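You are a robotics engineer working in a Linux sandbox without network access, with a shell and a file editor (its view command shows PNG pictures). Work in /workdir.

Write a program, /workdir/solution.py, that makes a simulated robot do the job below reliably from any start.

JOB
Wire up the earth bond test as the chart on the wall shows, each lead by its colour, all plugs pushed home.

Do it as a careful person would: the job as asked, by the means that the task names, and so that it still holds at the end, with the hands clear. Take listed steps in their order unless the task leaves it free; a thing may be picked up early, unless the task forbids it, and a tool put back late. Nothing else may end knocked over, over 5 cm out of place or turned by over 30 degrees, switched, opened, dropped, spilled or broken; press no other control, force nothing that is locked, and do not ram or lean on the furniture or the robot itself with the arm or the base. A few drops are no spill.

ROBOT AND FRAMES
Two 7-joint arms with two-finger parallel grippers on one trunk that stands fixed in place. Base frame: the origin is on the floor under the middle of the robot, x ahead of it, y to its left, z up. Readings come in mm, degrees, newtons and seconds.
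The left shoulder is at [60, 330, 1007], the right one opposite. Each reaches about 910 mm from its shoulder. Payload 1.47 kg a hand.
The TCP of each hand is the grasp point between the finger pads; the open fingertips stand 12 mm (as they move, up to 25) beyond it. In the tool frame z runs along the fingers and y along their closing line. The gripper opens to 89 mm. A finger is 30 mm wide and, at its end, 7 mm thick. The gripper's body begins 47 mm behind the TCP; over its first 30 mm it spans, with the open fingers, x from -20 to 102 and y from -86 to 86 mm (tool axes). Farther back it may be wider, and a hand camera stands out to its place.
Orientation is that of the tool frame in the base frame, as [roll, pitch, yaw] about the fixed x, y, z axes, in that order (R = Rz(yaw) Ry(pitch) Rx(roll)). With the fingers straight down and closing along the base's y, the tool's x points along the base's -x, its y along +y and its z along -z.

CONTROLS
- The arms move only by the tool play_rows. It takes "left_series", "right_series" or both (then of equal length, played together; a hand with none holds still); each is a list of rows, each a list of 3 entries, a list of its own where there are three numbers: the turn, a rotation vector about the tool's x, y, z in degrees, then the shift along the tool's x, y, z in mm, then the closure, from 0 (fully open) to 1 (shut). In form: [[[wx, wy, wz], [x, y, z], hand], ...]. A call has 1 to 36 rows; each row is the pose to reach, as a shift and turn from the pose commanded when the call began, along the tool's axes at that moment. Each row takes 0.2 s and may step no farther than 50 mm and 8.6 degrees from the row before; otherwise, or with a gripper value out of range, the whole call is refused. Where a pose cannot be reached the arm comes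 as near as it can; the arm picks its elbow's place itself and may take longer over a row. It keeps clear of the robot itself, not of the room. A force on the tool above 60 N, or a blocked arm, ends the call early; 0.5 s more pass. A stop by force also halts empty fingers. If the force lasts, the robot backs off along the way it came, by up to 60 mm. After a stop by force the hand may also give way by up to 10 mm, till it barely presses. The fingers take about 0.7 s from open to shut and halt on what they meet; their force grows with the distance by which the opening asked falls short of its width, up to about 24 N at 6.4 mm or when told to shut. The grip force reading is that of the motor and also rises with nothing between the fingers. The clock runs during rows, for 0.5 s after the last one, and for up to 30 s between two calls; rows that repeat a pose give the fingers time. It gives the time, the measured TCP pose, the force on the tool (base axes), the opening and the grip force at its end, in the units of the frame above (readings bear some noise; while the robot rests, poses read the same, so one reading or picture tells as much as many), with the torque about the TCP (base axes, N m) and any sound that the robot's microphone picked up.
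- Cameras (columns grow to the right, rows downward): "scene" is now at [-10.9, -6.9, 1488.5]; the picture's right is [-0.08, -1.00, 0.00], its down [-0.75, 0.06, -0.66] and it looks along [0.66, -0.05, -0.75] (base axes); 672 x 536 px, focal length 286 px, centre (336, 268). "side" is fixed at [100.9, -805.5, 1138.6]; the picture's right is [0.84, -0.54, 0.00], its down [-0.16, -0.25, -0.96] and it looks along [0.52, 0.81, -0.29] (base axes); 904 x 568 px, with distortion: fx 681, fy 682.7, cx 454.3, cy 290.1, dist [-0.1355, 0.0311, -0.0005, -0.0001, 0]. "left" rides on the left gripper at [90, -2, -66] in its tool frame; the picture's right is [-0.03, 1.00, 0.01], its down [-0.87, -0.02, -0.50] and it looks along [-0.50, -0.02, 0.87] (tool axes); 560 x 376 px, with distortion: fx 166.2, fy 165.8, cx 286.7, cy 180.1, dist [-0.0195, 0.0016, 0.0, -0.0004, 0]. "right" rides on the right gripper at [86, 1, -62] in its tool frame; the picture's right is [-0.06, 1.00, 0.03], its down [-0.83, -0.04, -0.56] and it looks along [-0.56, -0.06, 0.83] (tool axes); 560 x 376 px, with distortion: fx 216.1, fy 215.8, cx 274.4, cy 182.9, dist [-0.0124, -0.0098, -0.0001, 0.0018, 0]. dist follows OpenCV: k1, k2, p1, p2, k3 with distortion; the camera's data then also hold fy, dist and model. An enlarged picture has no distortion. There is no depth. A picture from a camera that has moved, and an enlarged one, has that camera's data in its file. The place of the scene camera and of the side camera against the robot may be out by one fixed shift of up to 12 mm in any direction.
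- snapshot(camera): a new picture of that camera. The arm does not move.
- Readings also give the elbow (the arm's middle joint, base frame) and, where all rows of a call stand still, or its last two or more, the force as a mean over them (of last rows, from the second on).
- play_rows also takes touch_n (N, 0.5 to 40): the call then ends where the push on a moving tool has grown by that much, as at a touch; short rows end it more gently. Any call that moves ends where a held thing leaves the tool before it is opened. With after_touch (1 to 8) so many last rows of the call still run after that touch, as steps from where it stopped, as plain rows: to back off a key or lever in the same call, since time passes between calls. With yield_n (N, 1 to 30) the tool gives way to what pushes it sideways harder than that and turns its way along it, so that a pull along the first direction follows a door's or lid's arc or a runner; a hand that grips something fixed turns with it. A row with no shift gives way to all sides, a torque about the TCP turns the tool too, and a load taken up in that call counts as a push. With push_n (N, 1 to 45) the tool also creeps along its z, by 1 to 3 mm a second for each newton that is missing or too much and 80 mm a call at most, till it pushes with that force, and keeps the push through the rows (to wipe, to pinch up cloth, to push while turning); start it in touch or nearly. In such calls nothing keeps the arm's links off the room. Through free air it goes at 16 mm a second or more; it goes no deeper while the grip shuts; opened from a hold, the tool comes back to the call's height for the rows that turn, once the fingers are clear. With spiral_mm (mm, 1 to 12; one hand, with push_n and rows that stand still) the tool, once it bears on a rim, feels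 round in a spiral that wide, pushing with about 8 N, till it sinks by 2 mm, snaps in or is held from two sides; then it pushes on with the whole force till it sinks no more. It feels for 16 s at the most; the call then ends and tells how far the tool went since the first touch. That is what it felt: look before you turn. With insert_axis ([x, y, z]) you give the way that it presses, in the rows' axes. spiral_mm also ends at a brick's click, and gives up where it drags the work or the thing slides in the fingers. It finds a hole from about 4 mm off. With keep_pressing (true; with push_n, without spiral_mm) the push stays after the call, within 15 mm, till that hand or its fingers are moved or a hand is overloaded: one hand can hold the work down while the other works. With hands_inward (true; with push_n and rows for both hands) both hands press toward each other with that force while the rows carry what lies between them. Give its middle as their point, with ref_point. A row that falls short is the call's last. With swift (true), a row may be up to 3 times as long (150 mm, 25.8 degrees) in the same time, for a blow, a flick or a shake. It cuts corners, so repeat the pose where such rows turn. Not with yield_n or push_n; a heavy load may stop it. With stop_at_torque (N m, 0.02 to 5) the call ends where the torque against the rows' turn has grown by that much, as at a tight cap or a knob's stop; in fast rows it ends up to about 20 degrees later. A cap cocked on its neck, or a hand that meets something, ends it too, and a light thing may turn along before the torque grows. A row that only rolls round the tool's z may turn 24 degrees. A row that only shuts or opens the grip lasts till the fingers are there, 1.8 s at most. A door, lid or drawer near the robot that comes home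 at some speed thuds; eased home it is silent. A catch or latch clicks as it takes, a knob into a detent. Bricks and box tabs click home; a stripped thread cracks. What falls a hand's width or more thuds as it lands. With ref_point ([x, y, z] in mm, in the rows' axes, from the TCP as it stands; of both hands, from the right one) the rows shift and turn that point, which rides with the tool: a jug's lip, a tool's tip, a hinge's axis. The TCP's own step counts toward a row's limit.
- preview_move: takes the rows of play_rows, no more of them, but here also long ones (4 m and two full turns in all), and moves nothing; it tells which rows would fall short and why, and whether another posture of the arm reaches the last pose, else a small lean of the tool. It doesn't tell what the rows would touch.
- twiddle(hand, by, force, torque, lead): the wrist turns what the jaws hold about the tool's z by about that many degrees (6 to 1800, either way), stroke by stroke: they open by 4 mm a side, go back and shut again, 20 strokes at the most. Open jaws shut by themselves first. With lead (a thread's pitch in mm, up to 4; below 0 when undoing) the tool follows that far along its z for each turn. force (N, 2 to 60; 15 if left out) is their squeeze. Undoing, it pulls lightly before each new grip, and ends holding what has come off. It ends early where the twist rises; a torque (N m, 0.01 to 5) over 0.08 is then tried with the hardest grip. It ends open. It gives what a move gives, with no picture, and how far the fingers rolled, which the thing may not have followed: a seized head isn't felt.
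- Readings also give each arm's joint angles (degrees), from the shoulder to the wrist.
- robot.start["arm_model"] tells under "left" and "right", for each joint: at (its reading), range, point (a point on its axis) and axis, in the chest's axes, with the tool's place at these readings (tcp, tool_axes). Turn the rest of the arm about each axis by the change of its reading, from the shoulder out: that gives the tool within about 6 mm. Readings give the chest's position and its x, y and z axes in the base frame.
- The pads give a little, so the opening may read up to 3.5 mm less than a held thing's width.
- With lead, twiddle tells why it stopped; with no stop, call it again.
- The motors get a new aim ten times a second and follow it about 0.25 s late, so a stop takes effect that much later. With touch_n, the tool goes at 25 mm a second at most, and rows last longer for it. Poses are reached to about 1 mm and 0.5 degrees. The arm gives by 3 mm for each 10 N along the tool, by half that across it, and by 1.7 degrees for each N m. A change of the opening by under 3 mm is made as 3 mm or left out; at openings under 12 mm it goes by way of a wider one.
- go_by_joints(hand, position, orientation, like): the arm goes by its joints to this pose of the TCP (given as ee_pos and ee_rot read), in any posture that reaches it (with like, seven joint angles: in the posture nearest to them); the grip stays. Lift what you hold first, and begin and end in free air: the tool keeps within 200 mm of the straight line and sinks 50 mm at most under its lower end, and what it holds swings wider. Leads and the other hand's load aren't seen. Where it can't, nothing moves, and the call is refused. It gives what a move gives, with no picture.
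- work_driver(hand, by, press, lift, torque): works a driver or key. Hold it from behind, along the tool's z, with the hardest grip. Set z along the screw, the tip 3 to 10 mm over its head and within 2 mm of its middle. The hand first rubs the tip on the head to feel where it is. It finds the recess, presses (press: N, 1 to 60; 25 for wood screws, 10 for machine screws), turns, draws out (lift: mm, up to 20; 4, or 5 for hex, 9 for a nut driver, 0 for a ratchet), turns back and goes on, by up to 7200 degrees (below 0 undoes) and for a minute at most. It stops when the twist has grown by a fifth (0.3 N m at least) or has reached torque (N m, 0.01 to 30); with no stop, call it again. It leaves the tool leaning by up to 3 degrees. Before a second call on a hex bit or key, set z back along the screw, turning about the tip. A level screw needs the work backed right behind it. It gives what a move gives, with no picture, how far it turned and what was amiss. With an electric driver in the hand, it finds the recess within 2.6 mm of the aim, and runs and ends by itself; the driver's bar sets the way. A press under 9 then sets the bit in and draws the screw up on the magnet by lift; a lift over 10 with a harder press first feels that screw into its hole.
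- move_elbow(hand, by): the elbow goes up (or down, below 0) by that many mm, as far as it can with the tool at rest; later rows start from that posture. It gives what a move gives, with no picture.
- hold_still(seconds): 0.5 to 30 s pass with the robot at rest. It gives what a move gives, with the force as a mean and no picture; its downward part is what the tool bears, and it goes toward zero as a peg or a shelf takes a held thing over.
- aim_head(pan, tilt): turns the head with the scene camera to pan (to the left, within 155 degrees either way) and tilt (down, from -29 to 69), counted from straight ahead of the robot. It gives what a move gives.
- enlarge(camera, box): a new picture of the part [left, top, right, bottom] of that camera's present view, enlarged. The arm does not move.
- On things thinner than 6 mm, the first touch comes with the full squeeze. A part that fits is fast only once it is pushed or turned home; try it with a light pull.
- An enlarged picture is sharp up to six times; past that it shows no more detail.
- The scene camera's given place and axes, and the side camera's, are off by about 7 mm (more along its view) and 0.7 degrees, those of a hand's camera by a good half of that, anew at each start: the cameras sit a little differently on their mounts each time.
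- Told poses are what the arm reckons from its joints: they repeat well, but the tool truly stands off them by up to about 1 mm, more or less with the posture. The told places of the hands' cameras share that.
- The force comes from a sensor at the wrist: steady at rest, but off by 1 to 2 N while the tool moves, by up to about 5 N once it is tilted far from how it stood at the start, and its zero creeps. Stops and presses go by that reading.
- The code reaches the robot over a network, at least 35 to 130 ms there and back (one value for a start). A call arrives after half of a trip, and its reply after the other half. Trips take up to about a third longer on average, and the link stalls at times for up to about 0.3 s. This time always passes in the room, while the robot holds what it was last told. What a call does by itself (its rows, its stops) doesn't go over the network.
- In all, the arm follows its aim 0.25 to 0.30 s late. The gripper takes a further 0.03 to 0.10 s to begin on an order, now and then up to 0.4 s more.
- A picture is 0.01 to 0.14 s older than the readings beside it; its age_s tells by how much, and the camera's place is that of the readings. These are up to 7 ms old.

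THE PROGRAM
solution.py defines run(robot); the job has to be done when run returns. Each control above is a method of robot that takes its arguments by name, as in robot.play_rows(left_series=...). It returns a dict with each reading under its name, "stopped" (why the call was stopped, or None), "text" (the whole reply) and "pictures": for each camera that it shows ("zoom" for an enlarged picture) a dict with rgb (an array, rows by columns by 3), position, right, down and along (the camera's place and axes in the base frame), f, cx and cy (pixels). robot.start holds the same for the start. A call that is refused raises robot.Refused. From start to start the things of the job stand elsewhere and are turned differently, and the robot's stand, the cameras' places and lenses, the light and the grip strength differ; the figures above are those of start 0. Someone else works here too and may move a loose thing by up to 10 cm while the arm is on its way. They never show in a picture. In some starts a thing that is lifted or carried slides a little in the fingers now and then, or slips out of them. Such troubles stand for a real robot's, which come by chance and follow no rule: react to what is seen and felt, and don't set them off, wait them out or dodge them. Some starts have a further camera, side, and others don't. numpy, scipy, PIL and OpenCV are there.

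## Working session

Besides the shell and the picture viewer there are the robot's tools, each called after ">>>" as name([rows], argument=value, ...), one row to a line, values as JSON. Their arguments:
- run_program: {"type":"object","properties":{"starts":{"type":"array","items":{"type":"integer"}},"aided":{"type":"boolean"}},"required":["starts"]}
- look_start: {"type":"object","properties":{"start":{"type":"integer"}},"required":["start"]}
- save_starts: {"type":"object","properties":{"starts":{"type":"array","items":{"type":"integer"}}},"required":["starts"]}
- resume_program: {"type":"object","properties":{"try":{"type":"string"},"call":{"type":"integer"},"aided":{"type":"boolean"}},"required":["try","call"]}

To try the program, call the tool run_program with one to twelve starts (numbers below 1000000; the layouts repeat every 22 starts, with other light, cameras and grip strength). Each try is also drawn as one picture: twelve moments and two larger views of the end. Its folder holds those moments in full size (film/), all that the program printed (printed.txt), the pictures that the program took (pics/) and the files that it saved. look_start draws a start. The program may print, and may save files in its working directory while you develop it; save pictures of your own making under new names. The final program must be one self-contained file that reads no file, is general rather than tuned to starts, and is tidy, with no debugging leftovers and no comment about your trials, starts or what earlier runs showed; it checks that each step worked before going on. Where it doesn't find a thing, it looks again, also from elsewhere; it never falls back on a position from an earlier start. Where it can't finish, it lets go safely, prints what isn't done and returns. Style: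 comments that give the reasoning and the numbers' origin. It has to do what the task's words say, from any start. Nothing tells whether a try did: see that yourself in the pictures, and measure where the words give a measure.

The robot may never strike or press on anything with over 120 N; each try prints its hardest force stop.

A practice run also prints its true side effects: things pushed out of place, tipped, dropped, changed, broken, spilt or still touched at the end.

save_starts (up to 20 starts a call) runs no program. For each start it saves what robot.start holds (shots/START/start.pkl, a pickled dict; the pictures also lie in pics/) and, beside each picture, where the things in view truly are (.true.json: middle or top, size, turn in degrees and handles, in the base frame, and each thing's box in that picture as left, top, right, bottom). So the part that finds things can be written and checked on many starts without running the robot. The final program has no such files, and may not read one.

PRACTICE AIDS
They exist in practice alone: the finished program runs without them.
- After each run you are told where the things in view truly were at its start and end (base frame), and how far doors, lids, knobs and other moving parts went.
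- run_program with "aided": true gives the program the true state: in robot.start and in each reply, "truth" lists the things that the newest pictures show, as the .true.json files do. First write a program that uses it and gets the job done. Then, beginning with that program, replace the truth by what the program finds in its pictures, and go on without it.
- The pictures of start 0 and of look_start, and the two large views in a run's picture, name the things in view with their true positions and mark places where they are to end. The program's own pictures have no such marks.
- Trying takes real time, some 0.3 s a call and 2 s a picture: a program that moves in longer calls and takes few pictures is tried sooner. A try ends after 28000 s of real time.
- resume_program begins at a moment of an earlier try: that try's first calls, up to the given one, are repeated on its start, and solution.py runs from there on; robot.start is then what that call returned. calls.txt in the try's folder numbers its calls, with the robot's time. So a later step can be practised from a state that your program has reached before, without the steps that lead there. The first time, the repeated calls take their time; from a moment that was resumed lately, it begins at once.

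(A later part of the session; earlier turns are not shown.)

```bash
cd /workdir && sed -n 900,1350p solution.py
```

```text
        if gap is not None:
            self.closure = 1 - gap / FULL_GAP
        poses = interpolate(self.aim, goals or [self.aim], 0.2 * speed, 7.5)
        poses += poses[-1:] * rest
        for first in range(0, len(poses), 36):
            part = poses[first:first + 36]
            steps = [inv(self.aim) @ goal for goal in part]
            arguments = {self.name + "_series": [[turn_vector(step[:3, :3]).tolist(), step[:3, 3].tolist(),
                                                  self.closure] for step in steps]}
            if touch:
                arguments["touch_n"] = touch
            reply = self.robot.play_rows(**arguments)
            self.note(reply)
            self.aim, self.parked = part[-1], False
            if reply["stopped"]:
                self.aim = self.tool
                return False
        return True

    def settle(self, goal):
        """In free air: take out what is left between the measured pose and the goal."""
        self.aim = self.tool
        self.move(goal, speed=30, rest=2)

    def travel(self, goal, posture=None):
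        """Go by the joints to a pose well above the bench."""
        posture = self.kinematics.posture(goal) if posture is None else posture
        if posture is None:
            raise Trouble(f"the {self.name} arm can't reach")
        go = functools.partial(
            self.robot.go_by_joints, hand=self.name, position=goal[:3, 3].tolist(), like=posture.tolist(),
            orientation=Rotation.from_matrix(goal[:3, :3]).as_euler("xyz", degrees=True).tolist())
        try:
            reply = go()
        except self.robot.Refused:
            # From higher up and nearer the goal, the joints have more room to swing.
            halfway = (self.tool[:3, 3] + goal[:3, 3]) / 2
            self.move(shifted(self.tool, 60 * UP), pose(halfway + 60 * UP, self.tool[:3, :3]))
            reply = go()
        self.note(reply)
        self.aim, self.parked = self.tool, False
        if reply["stopped"] or norm(self.tool[:3, 3] - goal[:3, 3]) > 10:
            raise Trouble(f"the {self.name} arm was stopped on its way")

    def park(self):
        """Out to the side: clear of the bench, the other arm and the head's view."""
        if not self.parked:
            self.travel(hand_pose([330, 560 * self.outward, 1060], 55 * self.outward))
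            self.parked = True


# ---------------------------------------------------------------- finding the work

def locate_row(head):
    """A first fix of the sockets from the head, which takes them to be about at a bench's height."""
    for pan, tilt in ((3, 48), (25, 42), (-20, 42), (3, 30)):
        head.aim(pan, tilt)
        share, row = match_row(head.whole, level_pose([0, 0, 785], pan) @ pose([700, 0, 0]), (220, 350),
                               np.arange(-30, 30.1, 1.5), [0])
        if share > 0.45:
            share, row = match_row(head.look(apply(row, grid([0], [-290, 290], [0]))), row, (50, 30),
                                   np.arange(-2, 2.1, 0.5), np.arange(-24, 25, 6))
            if share > 0.6:
                return row
    raise Trouble("the sockets weren't found")


def look_at_chart(head, row):
    for pan, tilt in ((3, 48), (8, 30), (-8, 36)):
        head.aim(pan, tilt)
        wiring = read_chart(head.look(apply(row, grid([WALL], [-330, 330], [60, 330]))), row)
        if wiring:
            return wiring
    raise Trouble("the chart couldn't be read")


# The tool's place in the row's frame, then its yaw, lean and roll, for the left arm. The camera's
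# mounting error can only be told from the sockets' place if the hand turns about all three axes.
SURVEY_POSES = (((-85, 170, 70), 25, 10, 0), ((-110, 120, 85), 10, 15, 25), ((-105, 60, 85), 5, 35, 0),
                ((-95, -10, 75), 40, 10, 0), ((-110, -20, 85), 10, 15, -25), ((-75, -40, 60), 0, 8, 0),
                ((-75, -160, 60), 0, 8, 0), ((-75, 80, 60), 0, 8, 0), ((-75, 190, 60), 0, 8, 0))


def survey_by_hand(arm, row):
    """Measure the sockets, and the camera's mounting, from several sides."""
    side = arm.outward
    for across in (100, 0, 200):
        arm.travel(row @ hand_pose([-160, side * across, TRAVEL_HEIGHT], side * 10, 15))
        view = arm.look(apply(row, grid([0], side * np.array([-180, 280]), [-40, 40])))
        share, closer = match_row(view, row, (45, 35), np.arange(-3, 3.1, 0.5), np.arange(-30, 31, 3))
        arm.survey = Survey(closer)
        if share > 0.3 and arm.survey.add(view, 6) >= 4:
            break
    else:
        raise Trouble(f"the {arm.name} hand didn't find the sockets")
    arm.survey.adjust()
    for (x, y, z), yaw, lean, roll in SURVEY_POSES:
        goal = arm.survey.row @ hand_pose([x, side * y, z], side * yaw, lean, side * roll)
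        if arm.kinematics.posture(goal, arm.joints[6]) is not None and arm.move(goal, rest=2):
            middle = y - x * np.tan(np.radians(yaw)) + z * np.tan(np.radians(roll))
            view = arm.look(apply(arm.survey.row, grid([0], side * (middle + np.array([-130, 130])), [-20, 20])))
            if arm.survey.add(view, 10):
                arm.survey.adjust()
    arm.move(arm.survey.row @ hand_pose([-120, side * 190, TRAVEL_HEIGHT], side * 10))
    misses = norm(arm.survey.misses(), axis=1)
    if len(misses) < 15 or np.median(misses) > 0.5:
        raise Trouble(f"the {arm.name} hand couldn't measure the sockets")


def calibrate_head(head, rough, row):
    """Find the head camera's mounting error from the sockets, whose place a hand has measured."""
    head.aim(bearing(row[:3, 3]) / 2, 50)
    survey = Survey(rough)
    for middle in (-140, 140):
        view = head.look(apply(rough, grid([0], [middle - 160, middle + 160], [0])))
        survey.add(view, 8)
    survey.row = row
    if survey.sightings:
        survey.adjust(mount=(6, 0.6), row=(0.01, 0.001))
    head.survey = survey


# ---------------------------------------------------------------- planning

# The fingers' middle is this far behind the plug's shoulder: they then stay 5 mm or more off the panel.
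PLUGGING_HOLDS = (20, 24)
# Behind a plug that sticks in its socket: on its boot, with the fingers just clear of its body.
BOOT_HOLD = pose([-BODY - FINGER_HALF - 6, 0, -3])
# A carried plug is this far above the sockets, so that the fingers pass over the plugged leads.
CARRY_HEIGHT = 30
STAND_OFF = PIN + 8
# Held by its cable farther back than this, a plug isn't lifted off the bench but trails behind the hand.
LIFTING_HOLD = 75


@dataclass(eq=False)
class Hold:
    frame: np.ndarray       # at a lying plug's axis height or above, x toward the pin
    back: float             # along the lead from the plug's shoulder
    clutter: float = 0.0    # 0 where the fingers have room, up to 3

    @property
    def on_body(self):
        return self.back < BODY

    @property
    def gap(self):
        return 20 if self.on_body else 16


@dataclass(eq=False)
class Target:
    socket: int
    other_end: np.ndarray = None    # where the cable leaves the lead's other plug, if that is known
    tethered: bool = False          # that plug is in its socket


@dataclass(eq=False)
class Plan:
    arm: Arm
    hold: Hold
    posture: np.ndarray     # at the first pose of the approach
    approach: list          # tool poses, the last one on the hold
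    carry: list             # tool poses, the last one above the socket's front or the new spot
    plugging: bool


def hanging_loop(sockets):
    """The course of a plugged lead seen from above, in the row's frame: half an ellipse behind its plugs."""
    ends = SOCKET_OFFSETS[sockets]
    half = np.ptp(ends) / 2
    depth = np.sqrt(max(2 * (CABLE_LENGTH / np.pi) ** 2 - half ** 2, 0))
    angles = np.linspace(0, np.pi, 40)
    return np.vstack([grid([0, -20], ends),
                      np.column_stack([-BODY - BOOT - depth * np.sin(angles), ends.mean() + half * np.cos(angles)])])


def lead_order(bench, plugs, wiring, row):
    """The order of colours in which the leads get least in each other's way."""
    def conflict(first, later):
        loop, (left, right) = hanging_loop(wiring[first]), wiring[first]
        hull = cv2.convexHull(loop.astype(np.float32))
        places = [within(row, plug.middle)[:2] for plug in plugs[later]]
        overhung = sum(np.exp(-(norm(loop - place, axis=1).min() / 35) ** 2) for place in places)
        # A plug that is lifted out of a finished loop winds its cable round that one.
        wound = sum(cv2.pointPolygonTest(hull, place.tolist(), False) > 0 and not left < socket < right
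                    for place, socket in zip(places, wiring[later]))
        drawn_from_under = sum(bench.hidden_by(plug, later) for plug in plugs[first])
        crossed = len(places) == 2 and places[0][1] < places[1][1]      # its ends need room to change sides
        return (overhung + 0.8 * wound + 0.4 * drawn_from_under) * (1 + crossed)

    costs = {pair: conflict(*pair) for pair in itertools.permutations(plugs, 2)}
    return min(itertools.permutations(plugs),
               key=lambda order: sum(costs[pair] for pair in itertools.combinations(order, 2)))


def possible_holds(plug, course, sure, floor):
    """Holds on the plug's body, and on its cable where 30 mm of it, a finger's width, were seen."""
    holds = []
    for back in () if plug.hidden else (*PLUGGING_HOLDS, 12, 4):
        frame = plug.frame @ pose([-back, 0, 0])
        if not plug.lying:      # its height is less sure, so the fingers reach 4 mm farther past it
            frame = level_pose([*frame[:2, 3], max(frame[2, 3] - 4, floor)], yaw_of(frame))
        holds.append(Hold(frame, back))
    for index in range(12, len(course) - 3, 2):
        piece = course[index - 3:index + 4]
        if sure[index - 3:index + 4].mean() > 0.8:
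            place = piece.mean(axis=0)
            place[2] = max(piece[:, 2].min() - 4, floor)
            holds.append(Hold(level_pose(place, bearing(piece[0] - piece[-1])), index * COURSE_STEP))
    return holds


def clutter(hold, points):
    """How much is in the fingers' way at a hold, or hangs over the pin and would be lifted by it."""
    x, y, z = within(hold.frame, points).T
    lanes = (np.abs(x) < FINGER_HALF + 1) & (np.abs(y) < hold.gap / 2 + FINGER_END) & (z > -10)
    over = (x > 0) & (x < hold.back + PIN - 3) & (np.abs(y) < 5) & (z > 6) & hold.on_body
    return 3 * (1 - np.exp(-(lanes.sum() + over.sum()) / 60))


class Planner:
    """Chooses an arm, a hold and a path that keep clear of the furniture and the seated plugs."""

    def __init__(self, row, arms, seated, failures):
        self.row, self.arms, self.failures = row, arms, failures
        self.boxes = np.array([*OBSTACLES, *(((-BODY - BOOT, y - 7, -99), (0, y + 7, 7))
                                             for y in SOCKET_OFFSETS[list(seated)])])

    def clear(self, path, gap, load=np.empty((0, 3))):
        points = np.vstack([hand_points(gap), load])
        return all(clearance(within(self.row, apply(tool, points)), self.boxes) > 4
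                   for tool in interpolate(path[0], path, 20, 10))

    @staticmethod
    def first_posture(arm, path):
        """The posture from which the arm can follow the whole path, found from its end backward."""
        posture = None
        for tool in interpolate(path[-1], path[::-1], 200, 60):
            posture = arm.kinematics.posture(tool, None if posture is None else posture[6])
            if posture is None:
                break
        return posture

    def at(self, tool, x=None, z=None):
        """The pose moved back to at most x, and to the height z, in the row's frame."""
        local = inv(self.row) @ tool
        if x is not None:
            local[0, 3] = min(local[0, 3], x)
        if z is not None:
            local[2, 3] = z
        return self.row @ local

    def connect(self, arm, hold, grasp, end, plugging):
        """A plan from a grasp to the tool's last pose, or None."""
        if not self.clear([grasp], hold.gap) or not (plugging or self.clear([end], hold.gap)):
            return None
        if self.first_posture(arm, [grasp, end]) is None:
            return None
        height = CARRY_HEIGHT + grasp[2, 3] - hold.frame[2, 3]
        above = self.at(grasp, z=height)
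        # Drawn back to where the fingers came down, the pin can't pick up a cable as it rises.
        drawn = shifted(grasp, np.r_[-24 * hold.frame[:2, 0], 3])
        leaving = [drawn, self.at(drawn, z=height)]
        if not (hold.on_body and self.clear([grasp, *leaving], hold.gap)):
            leaving = [above]
        arrival = self.at(shifted(end, -self.row[:3, 0] * STAND_OFF * plugging), z=height)
        pin = within(grasp, apply(hold.frame, [[(hold.back + PIN) * hold.on_body, 0, 0]]))
        # Straight if that is clear, else by way of a line farther from the panel.
        for x in (-45, -80, -130):
            path = [self.at(leaving[-1], x=x), self.at(arrival, x=x), arrival]
            if self.clear(path, hold.gap, pin) and self.clear([leaving[-1], path[0]], hold.gap):
                break
        else:
            return None
        for back in (0, 50, 100):
            approach = [self.at(shifted(grasp, [-back, 0, 0]), z=TRAVEL_HEIGHT), above, grasp]
            posture = self.first_posture(arm, [*approach, leaving[-1], *path, end])
            if posture is not None and self.clear(approach, hold.gap):
                return Plan(arm, hold, posture, approach, leaving + path, plugging)
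        return None

    def handy(self, spot, socket):
        """Whether a plug laid there could be plugged in next, even if its cable turns it a little."""
        def reaches(arm, yaw, lean):
            held = pose([-PLUGGING_HOLDS[0], 0, 0]) @ grip(lean)
            path = [spot @ level_pose([0, 0, 0], yaw) @ held, arm.survey.socket(socket) @ held]
            return self.first_posture(arm, path) is not None

        return all(any(reaches(arm, yaw, lean) for lean in (8, 20) for arm in self.arms) for yaw in (-20, 20))

    def destinations(self, plug, hold, spots, target):
        """Where the hold has to go to bring the plug to each spot, as far as the bench and the cable allow."""
        for spot in spots:
            way_back = plug.frame[:3, 3] - spot[:3, 3]
            if hold.back < LIFTING_HOLD and not plug.hidden:
                place = spot @ inv(flattened(plug.frame)) @ flattened(hold.frame)
            elif norm(way_back) > 40:
                place = level_pose(spot[:3, 3], bearing(way_back)) @ pose([10 - hold.back, 0, 0])
            else:
                continue
            # The plug's own 40 mm are left as slack, for the bends at both ends.
            taut = target.tethered and norm(place[:3, 3] - target.other_end) > CABLE_LENGTH - hold.back - 15
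            if not taut and within(self.row, place[:3, 3])[0] > BENCH_FRONT + 10:
                yield place

    def plan(self, arms, plug, holds, target, spots, detours):
        """The best way to plug in or, failing that, to move the plug to one of spots() first.

        Costs are on the scale of a hold's clutter. detours are the holds by which the lead has been
        moved in vain; each makes another detour dearer, most of all a like one.
        """
        options = []
        for hold, arm in itertools.product(holds, arms):
            place, socket = hold.frame[:3, 3], arm.survey.socket(target.socket)
            cost = (hold.clutter + 1.2 * sum(norm(place - failure) < 12 for failure in self.failures)
                    + abs(hold.back - PLUGGING_HOLDS[0]) / 150 + max(hold.back - LIFTING_HOLD, 0) / 100
                    - arm.outward * (place[1] + socket[1, 3] + 2 * yaw_of(hold.frame)) / 5000)
            if plug.lying and hold.back in PLUGGING_HOLDS:
                # A lean lifts the pads' front corners off the plug, so the grip is then further forward.
                leans = (8, 15, 20) if hold.back == PLUGGING_HOLDS[0] else (8,)
                risk = (hold.back - PLUGGING_HOLDS[0]) / 15 + abs(pitch_of(plug.frame)) / 20
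                options += [(cost + risk + (lean - 8) / 25, arm, hold, lean, None) for lean in leans]
            reluctance = 0.8 + sum(0.4 + 0.2 * (abs(hold.back - used.back) < 25) for used in detours)
            options += [(cost + reluctance + abs(lean - 8) / 60 + spin / 600, arm, hold, lean, spin)
                        for lean in (8, 22, 35, -15) for spin in (0, 180)]
        for _, arm, hold, lean, spin in sorted(options, key=lambda option: option[0]):
            held = level_pose([0, 0, 0], spin or 0) @ grip(lean)
            grasp = hold.frame @ held
            if not self.clear([grasp], hold.gap) or arm.kinematics.posture(grasp) is None:
                continue
            if spin is None:
                places = [arm.survey.socket(target.socket) @ pose([-hold.back, 0, 0])]
            else:
                places = itertools.islice(self.destinations(plug, hold, spots(), target), 10)
            for place in places:
                plan = self.connect(arm, hold, grasp, place @ held, spin is None)
                if plan:
                    return plan
        raise Trouble(f"no way was found to take the {plug.colour} plug")

    def nearest_first(self, point):
        return sorted(self.arms, key=lambda arm: -arm.outward * point[1])

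    def behind(self, socket):
        """A plan to come down behind the plug in a socket."""
        arms = self.nearest_first(apply(self.row, [0, SOCKET_OFFSETS[socket], 0]))
        for lean, arm in itertools.product((8, 20), arms):
            hold = Hold(arm.survey.socket(socket) @ BOOT_HOLD, 0)
            grasp = hold.frame @ grip(lean)
            plan = self.connect(arm, hold, grasp, shifted(grasp, 15 * self.row[:3, 0]), True)
            if plan:
                return plan
        raise Trouble(f"socket {SOCKET_NAMES[socket]} is out of reach")

    def viewpoints(self, arms, point):
        """Arms with poses whose camera looks down on the point, from beside the head's line of sight."""
        x, y, _ = within(self.row, point)
        outward = 1 if point[1] > 0 else -1
        for ahead, aside, lean in ((40, 40, -5), (20, 60, 0), (0, 80, 8), (-30, 90, 15), (-70, 90, 25)):
            for arm, side in itertools.product(arms, (outward, -outward)):
                tool = self.row @ hand_pose([x + ahead, y + side * aside, TRAVEL_HEIGHT], 0, lean)
                if self.clear([tool], 20) and arm.kinematics.posture(tool) is not None:
                    yield arm, tool
        raise Trouble("no hand has a good view")


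def free_spots(bench, row, plug, target):
    """Frames where the plug could be laid with room for the fingers, the best first."""
    own = bench.outline([point + grid([-12, 12], [-12, 12], [0]) for point in plug.course[:22]])
    taken = (bench.others[plug.colour] > 0.5) | ((bench.masks[plug.colour] > 0.5) & ~own)
    room = ndimage.distance_transform_edt(~taken) * bench.step
    # Plugged leads hang about 35 mm up, so both that height and the bench have to be free.
    probes = grid([-35, -20, -5, 8], [0], [0, 18, 35])
    spots = [row @ level_pose([x, y, PLUG_WIDTH / 2 - SOCKET_HEIGHT], yaw)
             for x, y, yaw in grid(range(-225, -60, 10), range(-430, 431, 10), [-30, 0, 30])]
    points = np.array([apply(spot, probes) for spot in spots])
    distance = norm(points[:, 3] - plug.middle, axis=1)
    costs = (np.maximum(32 - bench.read(room, points).min(axis=1), 0) / 8 + np.abs(distance - 50) / 120
             + np.maximum(-190 - within(row, points[:, 3])[:, 0], 0) / 80
             + np.abs([wrap(yaw_of(spot) - yaw_of(row)) for spot in spots]) / 100)
    costs += np.abs(within(row, points[:, 3])[:, 1] - SOCKET_OFFSETS[target.socket]) / 600
    if target.other_end is not None:        # the cable should stay slack
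        costs += np.maximum(np.abs(norm(points[:, 0] - target.other_end, axis=1) - 150) - 80, 0) / 20
    chosen = []
    for index in np.argsort(costs)[:1200]:
        if not chosen or norm(points[index, 3] - points[chosen, 3], axis=1).min() > 25:
            chosen.append(index)
    return [spots[index] for index in chosen]


# ---------------------------------------------------------------- handling a plug

LIGHT_TOUCH, SNAG = 3, 8        # N: above the sensor's wander while moving; a third of what unplugs a lead
FIRMEST_PUSH = 42               # N: what the stiffest push fits take


def lower(arm, goal):
    """Go down until the fingertips touch, at most 3 mm past the goal. Gives how far short of it they are."""
    if arm.move(shifted(goal, 7 * UP), touch=SNAG):
        arm.move(shifted(goal, -3 * UP), speed=8, touch=LIGHT_TOUCH)
    return max(arm.tool[2, 3] - goal[2, 3], 0)


def holding(arm, hold):
    if hold.on_body:        # across its flats or, if a twist in the cable has rolled it, across its corners
        return abs(arm.gap - PLUG_WIDTH) < 2 or abs(arm.gap - np.sqrt(2) * PLUG_WIDTH) < 0.8
    return 0.5 < arm.gap < 2 * CABLE_WIDTH


def hover(plan):
    """Bring the opened fingers above the hold."""
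    arm, (high, above, _) = plan.arm, plan.approach
    arm.travel(high, plan.posture)
    arm.move(above, gap=plan.hold.gap, rest=1)
    if norm(arm.tool[:3, 3] - above[:3, 3]) > 3:
        raise Trouble("the hand didn't get above the plug")


def pick(plan):
    """Take hold as planned. Gives how much higher than planned the fingers are on the plug."""
    arm = plan.arm
    hover(plan)
    height = lower(arm, plan.approach[-1])
    if height > CABLE_WIDTH + 2:
        raise Trouble("something is under the fingers")
    arm.move(shifted(plan.approach[-1], (height + 0.7) * UP))       # so that the fingers don't scrape as they shut
    arm.move(gap=0, rest=1)
    if not holding(arm, plan.hold):
        raise Trouble(f"the fingers shut to {arm.gap} mm")
    # Up to 2 mm may as well be the survey's error. The pin then sags by about as much as the hand rose.
    return 2 * 0.7 + (height if height > 2 else height / 2) - (arm.gap - PLUG_WIDTH) / 2


def carry(plan):
    for goal in plan.carry:
        if norm(goal - plan.arm.aim) > 0.01:
            free = plan.arm.move(goal, touch=SNAG)
            if not holding(plan.arm, plan.hold):
                raise Trouble("the lead slipped out of the fingers")
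            if not free:
                raise Trouble("the lead is caught")


class Insertion:
    """Puts a held plug into a socket. Depths are the plug's shoulder's: 0 is home, -PIN the first touch.

    held is the tool's pose in the plug's frame, as far as it is known.
    """

    # Where to feel for the hole (mm, to the left and up); its mouth catches the pin from about 1.3 mm off.
```

```bash
cd /workdir && sed -n 1350,1775p solution.py
```

```text
    # Where to feel for the hole (mm, to the left and up); its mouth catches the pin from about 1.3 mm off.
    # The fingers centre the plug from side to side, but it can sit askew between them, so the search is
    # mostly up and down.
    PROBES = np.vstack([grid([0], [0, 2, -2, 4, -4]), grid([2, -2], [1, -1]), grid([0], [6, -6, 8, -8, 10, -10])])

    def __init__(self, arm, socket, held):
        self.arm, self.socket, self.held = arm, socket, held
        self.unloaded = arm.force, arm.torque
        self.snapped = False

    def at(self, depth):
        return self.socket @ pose([depth, 0, 0]) @ self.held

    def depth(self):
        return within(self.socket, (self.arm.tool @ inv(self.held))[:3, 3])[0]

    def load(self):
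        """The force on the plug (N) and the torque about the socket's mouth (N m), in the socket's axes."""
        force = self.arm.force - self.unloaded[0]
        lever = (self.arm.tool[:3, 3] - self.socket[:3, 3]) / 1000
        torque = self.arm.torque - self.unloaded[1] + np.cross(lever, force)
        return force @ self.socket[:3, :3], torque @ self.socket[:3, :3]

    def creep(self, goal, touch=None):
        done = self.arm.move(goal, speed=8, touch=touch)
        self.snapped |= "snap" in self.arm.heard
        return done

    def correct(self, shift, spin):
        """Shift the hand across the socket (mm) and turn it about the pin's end (degrees about y and z)."""
        self.held = pose([PIN - 2, *shift], turn_matrix([0, *spin])) @ pose([2 - PIN, 0, 0]) @ self.held

    def caught(self):
        """Whether the pin is in the hole: only then does it resist a step aside (about 1.5 N a mm)."""
        start = self.arm.tool
        self.creep(shifted(start, self.socket[:3, :3] @ [-1.2, 4, 0]))
        resisted = self.load()[0][1] < -2
        if resisted:
            self.creep(start)
        return resisted

    def find_hole(self):
        arm, straight = self.arm, self.held
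        if not arm.move(self.at(-STAND_OFF), touch=SNAG):
            raise Trouble("something is in front of the socket")
        for left, up in self.PROBES:
            # The first millimetre may be a shift; more means that the plug has pivoted in the fingers.
            self.held = straight
            pivoted = up - np.clip(up / 2, -1, 1)
            self.correct([left, up], [-np.degrees(pivoted / (PIN + PLUGGING_HOLDS[0])), 0])
            arm.settle(self.at(-PIN - 6))
            if arm.gap < PLUG_WIDTH - 2:
                raise Trouble("the plug slipped out of the fingers")
            self.unloaded = arm.force, arm.torque
            # The pin slides in with about 6 N for all but its last 5 mm; on the rim it stops at once.
            self.creep(self.at(2), touch=9)
            if self.snapped or self.caught():
                return
            arm.move(self.at(-STAND_OFF), speed=30, rest=1)
        raise Trouble("the pin didn't find the hole")

    def at_panel(self):
        points = within(self.socket, apply(self.arm.tool, hand_points(PLUG_WIDTH)))
        return points[points[:, 2] < INSTRUMENTS[1][2] + 5, 0].max() > -1.5

    def press_home(self):
        """Push on in steps of about 6 N until the plug snaps in. Ends with the arm relaxed.

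        The pin jams if it is 2 degrees out of line, so the hand gives way to side forces and torques.
        """
        depth = self.depth()
        for _ in range(30):
            force, torque = self.load()
            if self.snapped or -force[0] > FIRMEST_PUSH or self.at_panel():
                break
            self.correct(0.4 * force[1:], 4 * np.clip(torque[1:], -0.6, 0.6))
            depth += 2.5 * (norm(torque[1:]) < 0.2)
            if not self.creep(self.at(depth)):
                break
        if self.snapped:
            self.creep(self.at(max(depth, 1) + 4.5))        # the stop lies 1.5 mm past the snap
        # With the push still on the arm's spring, the hand would jump at the panel as it lets go.
        self.arm.move(shifted(self.arm.tool, -0.5 * self.socket[:3, 0]), speed=20, rest=1)
        return self.snapped


def regrip(arm, tool):
    """Shut the fingers at another place on a plug that sticks in its socket."""
    arm.move(gap=20, rest=1)
    if not arm.move(tool, touch=SNAG):
        raise Trouble("something is in the fingers' way")
    arm.move(gap=0, rest=1)
    if arm.gap < CABLE_WIDTH:
        raise Trouble("no plug was felt in the socket")


def push_from_behind(plan, socket, must_snap=True):
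    """Finish a plug that sticks in its socket. If it must snap in and doesn't, draw it out again.

    Shut on its tapered boot, the fingers can't slide along it.
    """
    arm, held = plan.arm, inv(plan.hold.frame) @ plan.approach[-1]
    arm.move(gap=20, rest=1)
    insertion = Insertion(arm, socket, BOOT_HOLD @ held)
    regrip(arm, insertion.at(0))
    if not insertion.press_home() and must_snap:
        regrip(arm, socket @ pose([-PLUGGING_HOLDS[0], 0, 0]) @ held)
        arm.move(shifted(arm.aim, -40 * socket[:3, 0]), speed=10, touch=35)
        raise Trouble("the plug didn't go home")


def plug_in(plan, socket, raised_by):
    held = pose([-plan.hold.back, 0, raised_by]) @ inv(plan.hold.frame) @ plan.approach[-1]
    insertion = Insertion(plan.arm, socket, held)
    insertion.find_hole()
    if not insertion.press_home():
        push_from_behind(plan, socket)


# ---------------------------------------------------------------- the job

class Job:
    """Works in rounds: look at the whole bench, then plug in one plug or lay one where it can be taken."""

    ROUNDS = 60         # ten plugs, with ample room for detours and second tries
    REPUSHES = 3        # for each socket

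    def __init__(self, robot):
        self.setbacks = (Trouble, robot.Refused)
        self.head = Head(robot)
        self.arms = [Arm(robot, "left"), Arm(robot, "right")]
        self.row, self.wiring = None, {}
        self.seated = {}                # socket: colour
        self.confirmed = set()          # sockets whose plug was seen to be home in the last check
        self.ends = {}                  # colour: where its left and right plug were last seen
        self.failures = []              # places where a try went wrong
        self.repushed = []              # sockets whose plug was pushed again
        self.detours = {colour: [] for colour in COLOURS}

    def park(self):
        for arm in self.arms:
            arm.park()

    def prepare(self):
        """Read the chart, measure the sockets and calibrate the three cameras on them."""
        rough = locate_row(self.head)
        self.wiring = look_at_chart(self.head, rough)
        for arm in self.arms:
            survey_by_hand(arm, rough)
            arm.park()
        rows = [arm.survey.row for arm in self.arms]
        if norm(rows[0][:3, 3] - rows[1][:3, 3]) > 6:
            raise Trouble("the hands don't agree on where the sockets are")
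        row = level_pose(np.mean(rows, axis=0)[:3, 3], np.mean([yaw_of(row) for row in rows]))
        calibrate_head(self.head, rough, row)
        self.row = row

    def planner(self):
        return Planner(self.row, self.arms, self.seated, self.failures)

    def open_sockets(self, colour):
        return [socket for socket in self.wiring[colour] if socket not in self.seated]

    def seats(self, *colours):
        """The frames of the filled sockets: all, or those of the given colours."""
        return [self.head.survey.socket(socket) for socket, colour in self.seated.items()
                if colour in (colours or COLOURS)]

    def overview(self):
        """The head's map of the whole bench."""
        halves = [grid([BENCH_FRONT, 120], [-60 * side, BENCH_SIDE * side], [-SOCKET_HEIGHT]) for side in (1, -1)]
        return BenchMap([self.head.look(apply(self.row, half)) for half in halves], self.row,
                        (BENCH_FRONT - 15, -BENCH_SIDE), (170, BENCH_SIDE), 1, self.seats())

    def close_up(self, arm, tool, region, step):
        """A hand's map of what lies round the region's points."""
        arm.travel(tool)
        arm.move(gap=20, rest=1)
        corners = within(self.row, region)[:, :2]
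        fingertips = apply(arm.tool, grid([FINGER_HALF], [-20, 20], [FINGER_TIP]))
        return BenchMap([arm.look(region)], self.row, corners.min(axis=0) - 20, corners.max(axis=0) + 20,
                        step, self.seats(), fingertips)

    def sweep(self):
        """Maps of the bench's thirds from the hands, for what the head can't see."""
        for across in (0, 310, -310):
            tool = self.row @ hand_pose([-90, across, 250], 0, 5)
            region = apply(self.row, grid([BENCH_FRONT, 60], [across - 190, across + 190], [-SOCKET_HEIGHT]))
            arm = self.planner().nearest_first(tool[:3, 3])[0]
            if arm.kinematics.posture(tool) is not None:
                bench = self.close_up(arm, tool, region, 1)
                arm.park()
                yield bench

    def failures_at(self, plug):
        return sum(norm(plug.course - failure, axis=1).min() < 12 for failure in self.failures)

    def loose_plugs(self, bench):
        """The plugs that are still wanted, by colour, without those that have failed time and again."""
        plugs = {}
        for colour in filter(self.open_sockets, COLOURS):
            found = [plug for plug in bench.plugs(colour) if self.failures_at(plug) < 4]
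            found.sort(key=lambda plug: 0.1 * self.failures_at(plug) - plug.quality)
            found = found[:len(self.open_sockets(colour))]
            plugs[colour] = self.left_to_right(*found) if len(found) == 2 else found
        return plugs

    def find_plugs(self, far):
        """A map and the loose plugs in it. Where none shows from anywhere, the cables lead to them."""
        for bench in itertools.chain([far], self.sweep()):
            plugs = self.loose_plugs(bench)
            if any(plugs.values()):
                return bench, plugs
        self.failures.clear()
        return far, {colour: [far.far_end(colour, seat) for seat in self.seats(colour)] for colour in plugs}

    def left_to_right(self, one, other):
        """A lead's two plugs in the order of their sockets, such that the loop won't be twisted.

        The ends may lie crossed, so the way that the cable curls counts for more than where they are.
        Plugged leads come to hide that, so the answer stands while one of the two stays in place.
        """
        aside = (within(one.frame, other.middle)[1] - within(other.frame, one.middle)[1]) / 2
        ends = [other, one] if other.curl - one.curl + 90 * np.tanh(aside / 30) > 0 else [one, other]
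        if any(norm(plug.middle - place) < 6 for plug, place in zip(ends[::-1], self.ends.get(one.colour, ()))):
            ends.reverse()
        self.ends[one.colour] = [plug.middle for plug in ends]
        return ends

    def choose(self, far, plugs):
        """The next plug and its target."""
        options = []
        for rank, colour in enumerate(lead_order(far, plugs, self.wiring, self.row)):
            sockets = self.open_sockets(colour)
            for plug in plugs[colour]:
                other = next((other for other in plugs[colour] if other is not plug), None)
                cost = 0.4 * self.failures_at(plug) ** 2
                if len(sockets) == 1:
                    # A lead that is begun is finished first: till then it lies across the others.
                    tether = apply(self.seats(colour)[0], PLUG_AXIS[-1])
                    options.append((cost - 2, plug, Target(sockets[0], tether, tethered=True)))
                elif other is None:
                    socket = min(sockets, key=lambda i: norm(self.head.survey.socket(i)[:3, 3] - plug.middle))
                    options.append((cost + rank + 0.5, plug, Target(socket)))
                else:
                    right = plug is plugs[colour][1]
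                    socket = sockets[right]
                    # That end goes first which needn't pass over the other one.
                    room = (within(self.row, other.middle)[1] - SOCKET_OFFSETS[socket]) * (1 if right else -1)
                    cost += rank + np.clip((150 - room) / 300, 0, 0.9)
                    options.append((cost, plug, Target(socket, apply(other.frame, PLUG_AXIS[-1]))))
        if not options:
            raise Trouble("no loose plug was found")
        return min(options, key=lambda option: option[0])[1:]

    def inspect(self, arm, plug, far, others):
        """Look at a plug from above. Gives it anew, and its holds with what is in their way."""
        region = (plug.course[:26, None] + grid([-45, 45], [-45, 45], [0])).reshape(-1, 3)
        for _, tool in itertools.islice(self.planner().viewpoints([arm], plug.course[6]), 2):
            near = self.close_up(arm, tool, region, 0.5)
            seen = plug if plug.hidden else confirm(plug, far, near)
            if seen:
                break
        else:
            raise Trouble(f"the {plug.colour} plug isn't where it was seen")
        course, sure = follow_height(seen, far, near)
        pins = [apply(other.frame, grid(range(PIN), [-1, 0, 1], [-1, 1])) for other in others]
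        around = np.vstack([carve(seen, course, [far, near]), *pins])
        holds = possible_holds(seen, course, sure, far.frame[2, 3])
        for hold in holds:
            hold.clutter = clutter(hold, around)
        return seen, holds

    def step(self, far):
        """Plug in one plug, or lay one where it can be taken better."""
        bench, plugs = self.find_plugs(far)
        plug, target = self.choose(bench, plugs)
        others = [other for group in plugs.values() for other in group if other is not plug]
        planner = self.planner()

        @functools.cache
        def spots():
            free = free_spots(far, self.row, plug, target)
            return list(itertools.islice((spot for spot in free if planner.handy(spot, target.socket)), 24)) or free

        place, detours = plug.course[0], self.detours[plug.colour]
        try:
            # A first plan only picks the arm; the close look may show a way where the head saw none.
            holds = possible_holds(plug, plug.course, np.ones(len(plug.course)), bench.frame[2, 3])
            arm = planner.nearest_first(plug.middle)[0]
            with contextlib.suppress(Trouble):
                arm = planner.plan(self.arms, plug, holds, target, spots, detours).arm
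            seen, holds = self.inspect(arm, plug, bench, others)
            plan = planner.plan([arm], seen, holds, target, spots, detours)
            place = plan.hold.frame[:3, 3]
            with self.letting_go(plan, target.socket):
                raised_by = pick(plan)
                carry(plan)
                if plan.plugging:
                    plug_in(plan, arm.survey.socket(target.socket), raised_by)
                    self.seated[target.socket] = plug.colour
                    detours.clear()
                else:
                    detours.append(plan.hold)
        except self.setbacks:
            self.failures.append(place)
            raise

    def push_again(self, socket, colour):
        """Feel for a doubtful plug and push it; if that didn't help before, it is begun anew.

        One that was drawn out by only a few millimetres doesn't snap again, so the next look decides.
        """
        self.repushed.append(socket)
        self.seated.pop(socket, None)
        plan = self.planner().behind(socket)
        self.park()
        with self.letting_go(plan, socket):
            hover(plan)
            push_from_behind(plan, plan.arm.survey.socket(socket), must_snap=self.repushed.count(socket) == 2)
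            self.seated[socket] = colour

    @contextlib.contextmanager
    def letting_go(self, plan, socket):
        """However the work on a plug ends, the hand is then empty and above the bench."""
        try:
            yield
        finally:
            if plan.arm.closure == 1 and plan.arm.gap > 0.5 and socket not in self.seated:
                self.put_down(plan)
            self.withdraw(plan.arm)

    def put_down(self, plan):
        """Lower what is held on to the bench where it is, though not right at the panel."""
        arm, planner = plan.arm, self.planner()
        x, y, z = within(self.row, arm.tool[:3, 3])
        if x > -85 and abs(y) < INSTRUMENTS[1][1] and z > 5:
            arm.move(planner.at(arm.tool, x=-85), touch=SNAG)
        above_axis = plan.approach[-1][2, 3] - plan.hold.frame[2, 3]
        arm.move(planner.at(arm.tool, z=above_axis + PLUG_WIDTH / 2 - SOCKET_HEIGHT + 2), touch=SNAG)

    def withdraw(self, arm):
        """Let go and rise straight out of the leads, then on and a little back to where joint moves are safe."""
        planner = self.planner()
        if arm.closure == 1:
            arm.move(gap=max(arm.gap + 10, 20))
        for height, back in ((45, 0), (70, 0), (TRAVEL_HEIGHT, 40)):
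            x, _, z = within(self.row, arm.tool[:3, 3])
            if z < height:
                # A twisted cable can wedge its plug between the fingers, so above the leads they open wide.
                wide = (gap for gap in (80, 60, 40) if z > 40 and planner.clear([arm.tool], gap))
                arm.move(planner.at(arm.tool, x - back, height), gap=next(wide, None),
                         touch=None if back else SNAG)

    def check_seats(self, far):
        """Compare the sockets with the record. Gives one whose plug is in but not known to be home."""
        for colour, sockets in self.wiring.items():
            for socket in sockets:
                sureness = sticks_in(far, colour, self.head.survey.socket(socket))
                if socket not in self.seated:
                    if sureness > 1 and self.repushed.count(socket) < self.REPUSHES:
                        return socket, colour
                elif sureness < 0.5 and len(far.plugs(colour)) > len(self.open_sockets(colour)):
                    print(f"The {colour} plug has come out of socket {SOCKET_NAMES[socket]}.")
                    del self.seated[socket]
        return None

    def check_depths(self):
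        """Look down on all plugs from close by, as a pull on a cable may have drawn one out. Gives such a one."""
        for group in np.split(np.arange(len(SOCKET_OFFSETS)), [3, 8]):      # the three instruments
            across = SOCKET_OFFSETS[group]
            region = apply(self.row, grid([-60, 30], [across.min() - 25, across.max() + 25], [0]))
            planner, middle = self.planner(), region.mean(axis=0)
            arm, tool = next(planner.viewpoints(planner.nearest_first(middle), middle))
            near = self.close_up(arm, tool, region, 0.5)
            arm.park()
            depths = {socket: seat_depth(near, colour, arm.survey.socket(socket))
                      for socket, colour in self.seated.items() if socket in group}
            # A view can make all its plugs look deeper than they are; between them it is good to a millimetre.
            limit = max(np.median(list(depths.values())), 0) - 1.7
            for socket, depth in depths.items():
                if depth > limit:
                    self.confirmed.add(socket)
                elif self.repushed.count(socket) < self.REPUSHES:
                    return socket, self.seated[socket]
        return None

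    def work(self):
        for _ in range(self.ROUNDS):
            self.confirmed.clear()
            try:
                self.park()
                if self.row is None:
                    self.prepare()
                far = self.overview()
                doubtful = self.check_seats(far)
                if doubtful is None and any(map(self.open_sockets, COLOURS)):
                    self.step(far)
                    continue
                doubtful = doubtful or self.check_depths()
                if doubtful is None:
                    return
                self.push_again(*doubtful)
            except self.setbacks as trouble:
                print(f"Trying again: {trouble}.")
        with contextlib.suppress(*self.setbacks):
            self.park()

    def undone(self):
        if not self.wiring:
            return ["all five leads"]
        return [f"{colour} in {SOCKET_NAMES[socket]}" + " (in, but not seen to be home)" * (socket in self.seated)
                for colour, sockets in self.wiring.items() for socket in sockets if socket not in self.confirmed]


def run(robot):
    job = Job(robot)
    job.work()
    if job.undone():
        print("Not done:", "; ".join(job.undone()))
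    else:
        print("All five leads are plugged in as the chart shows.")
```

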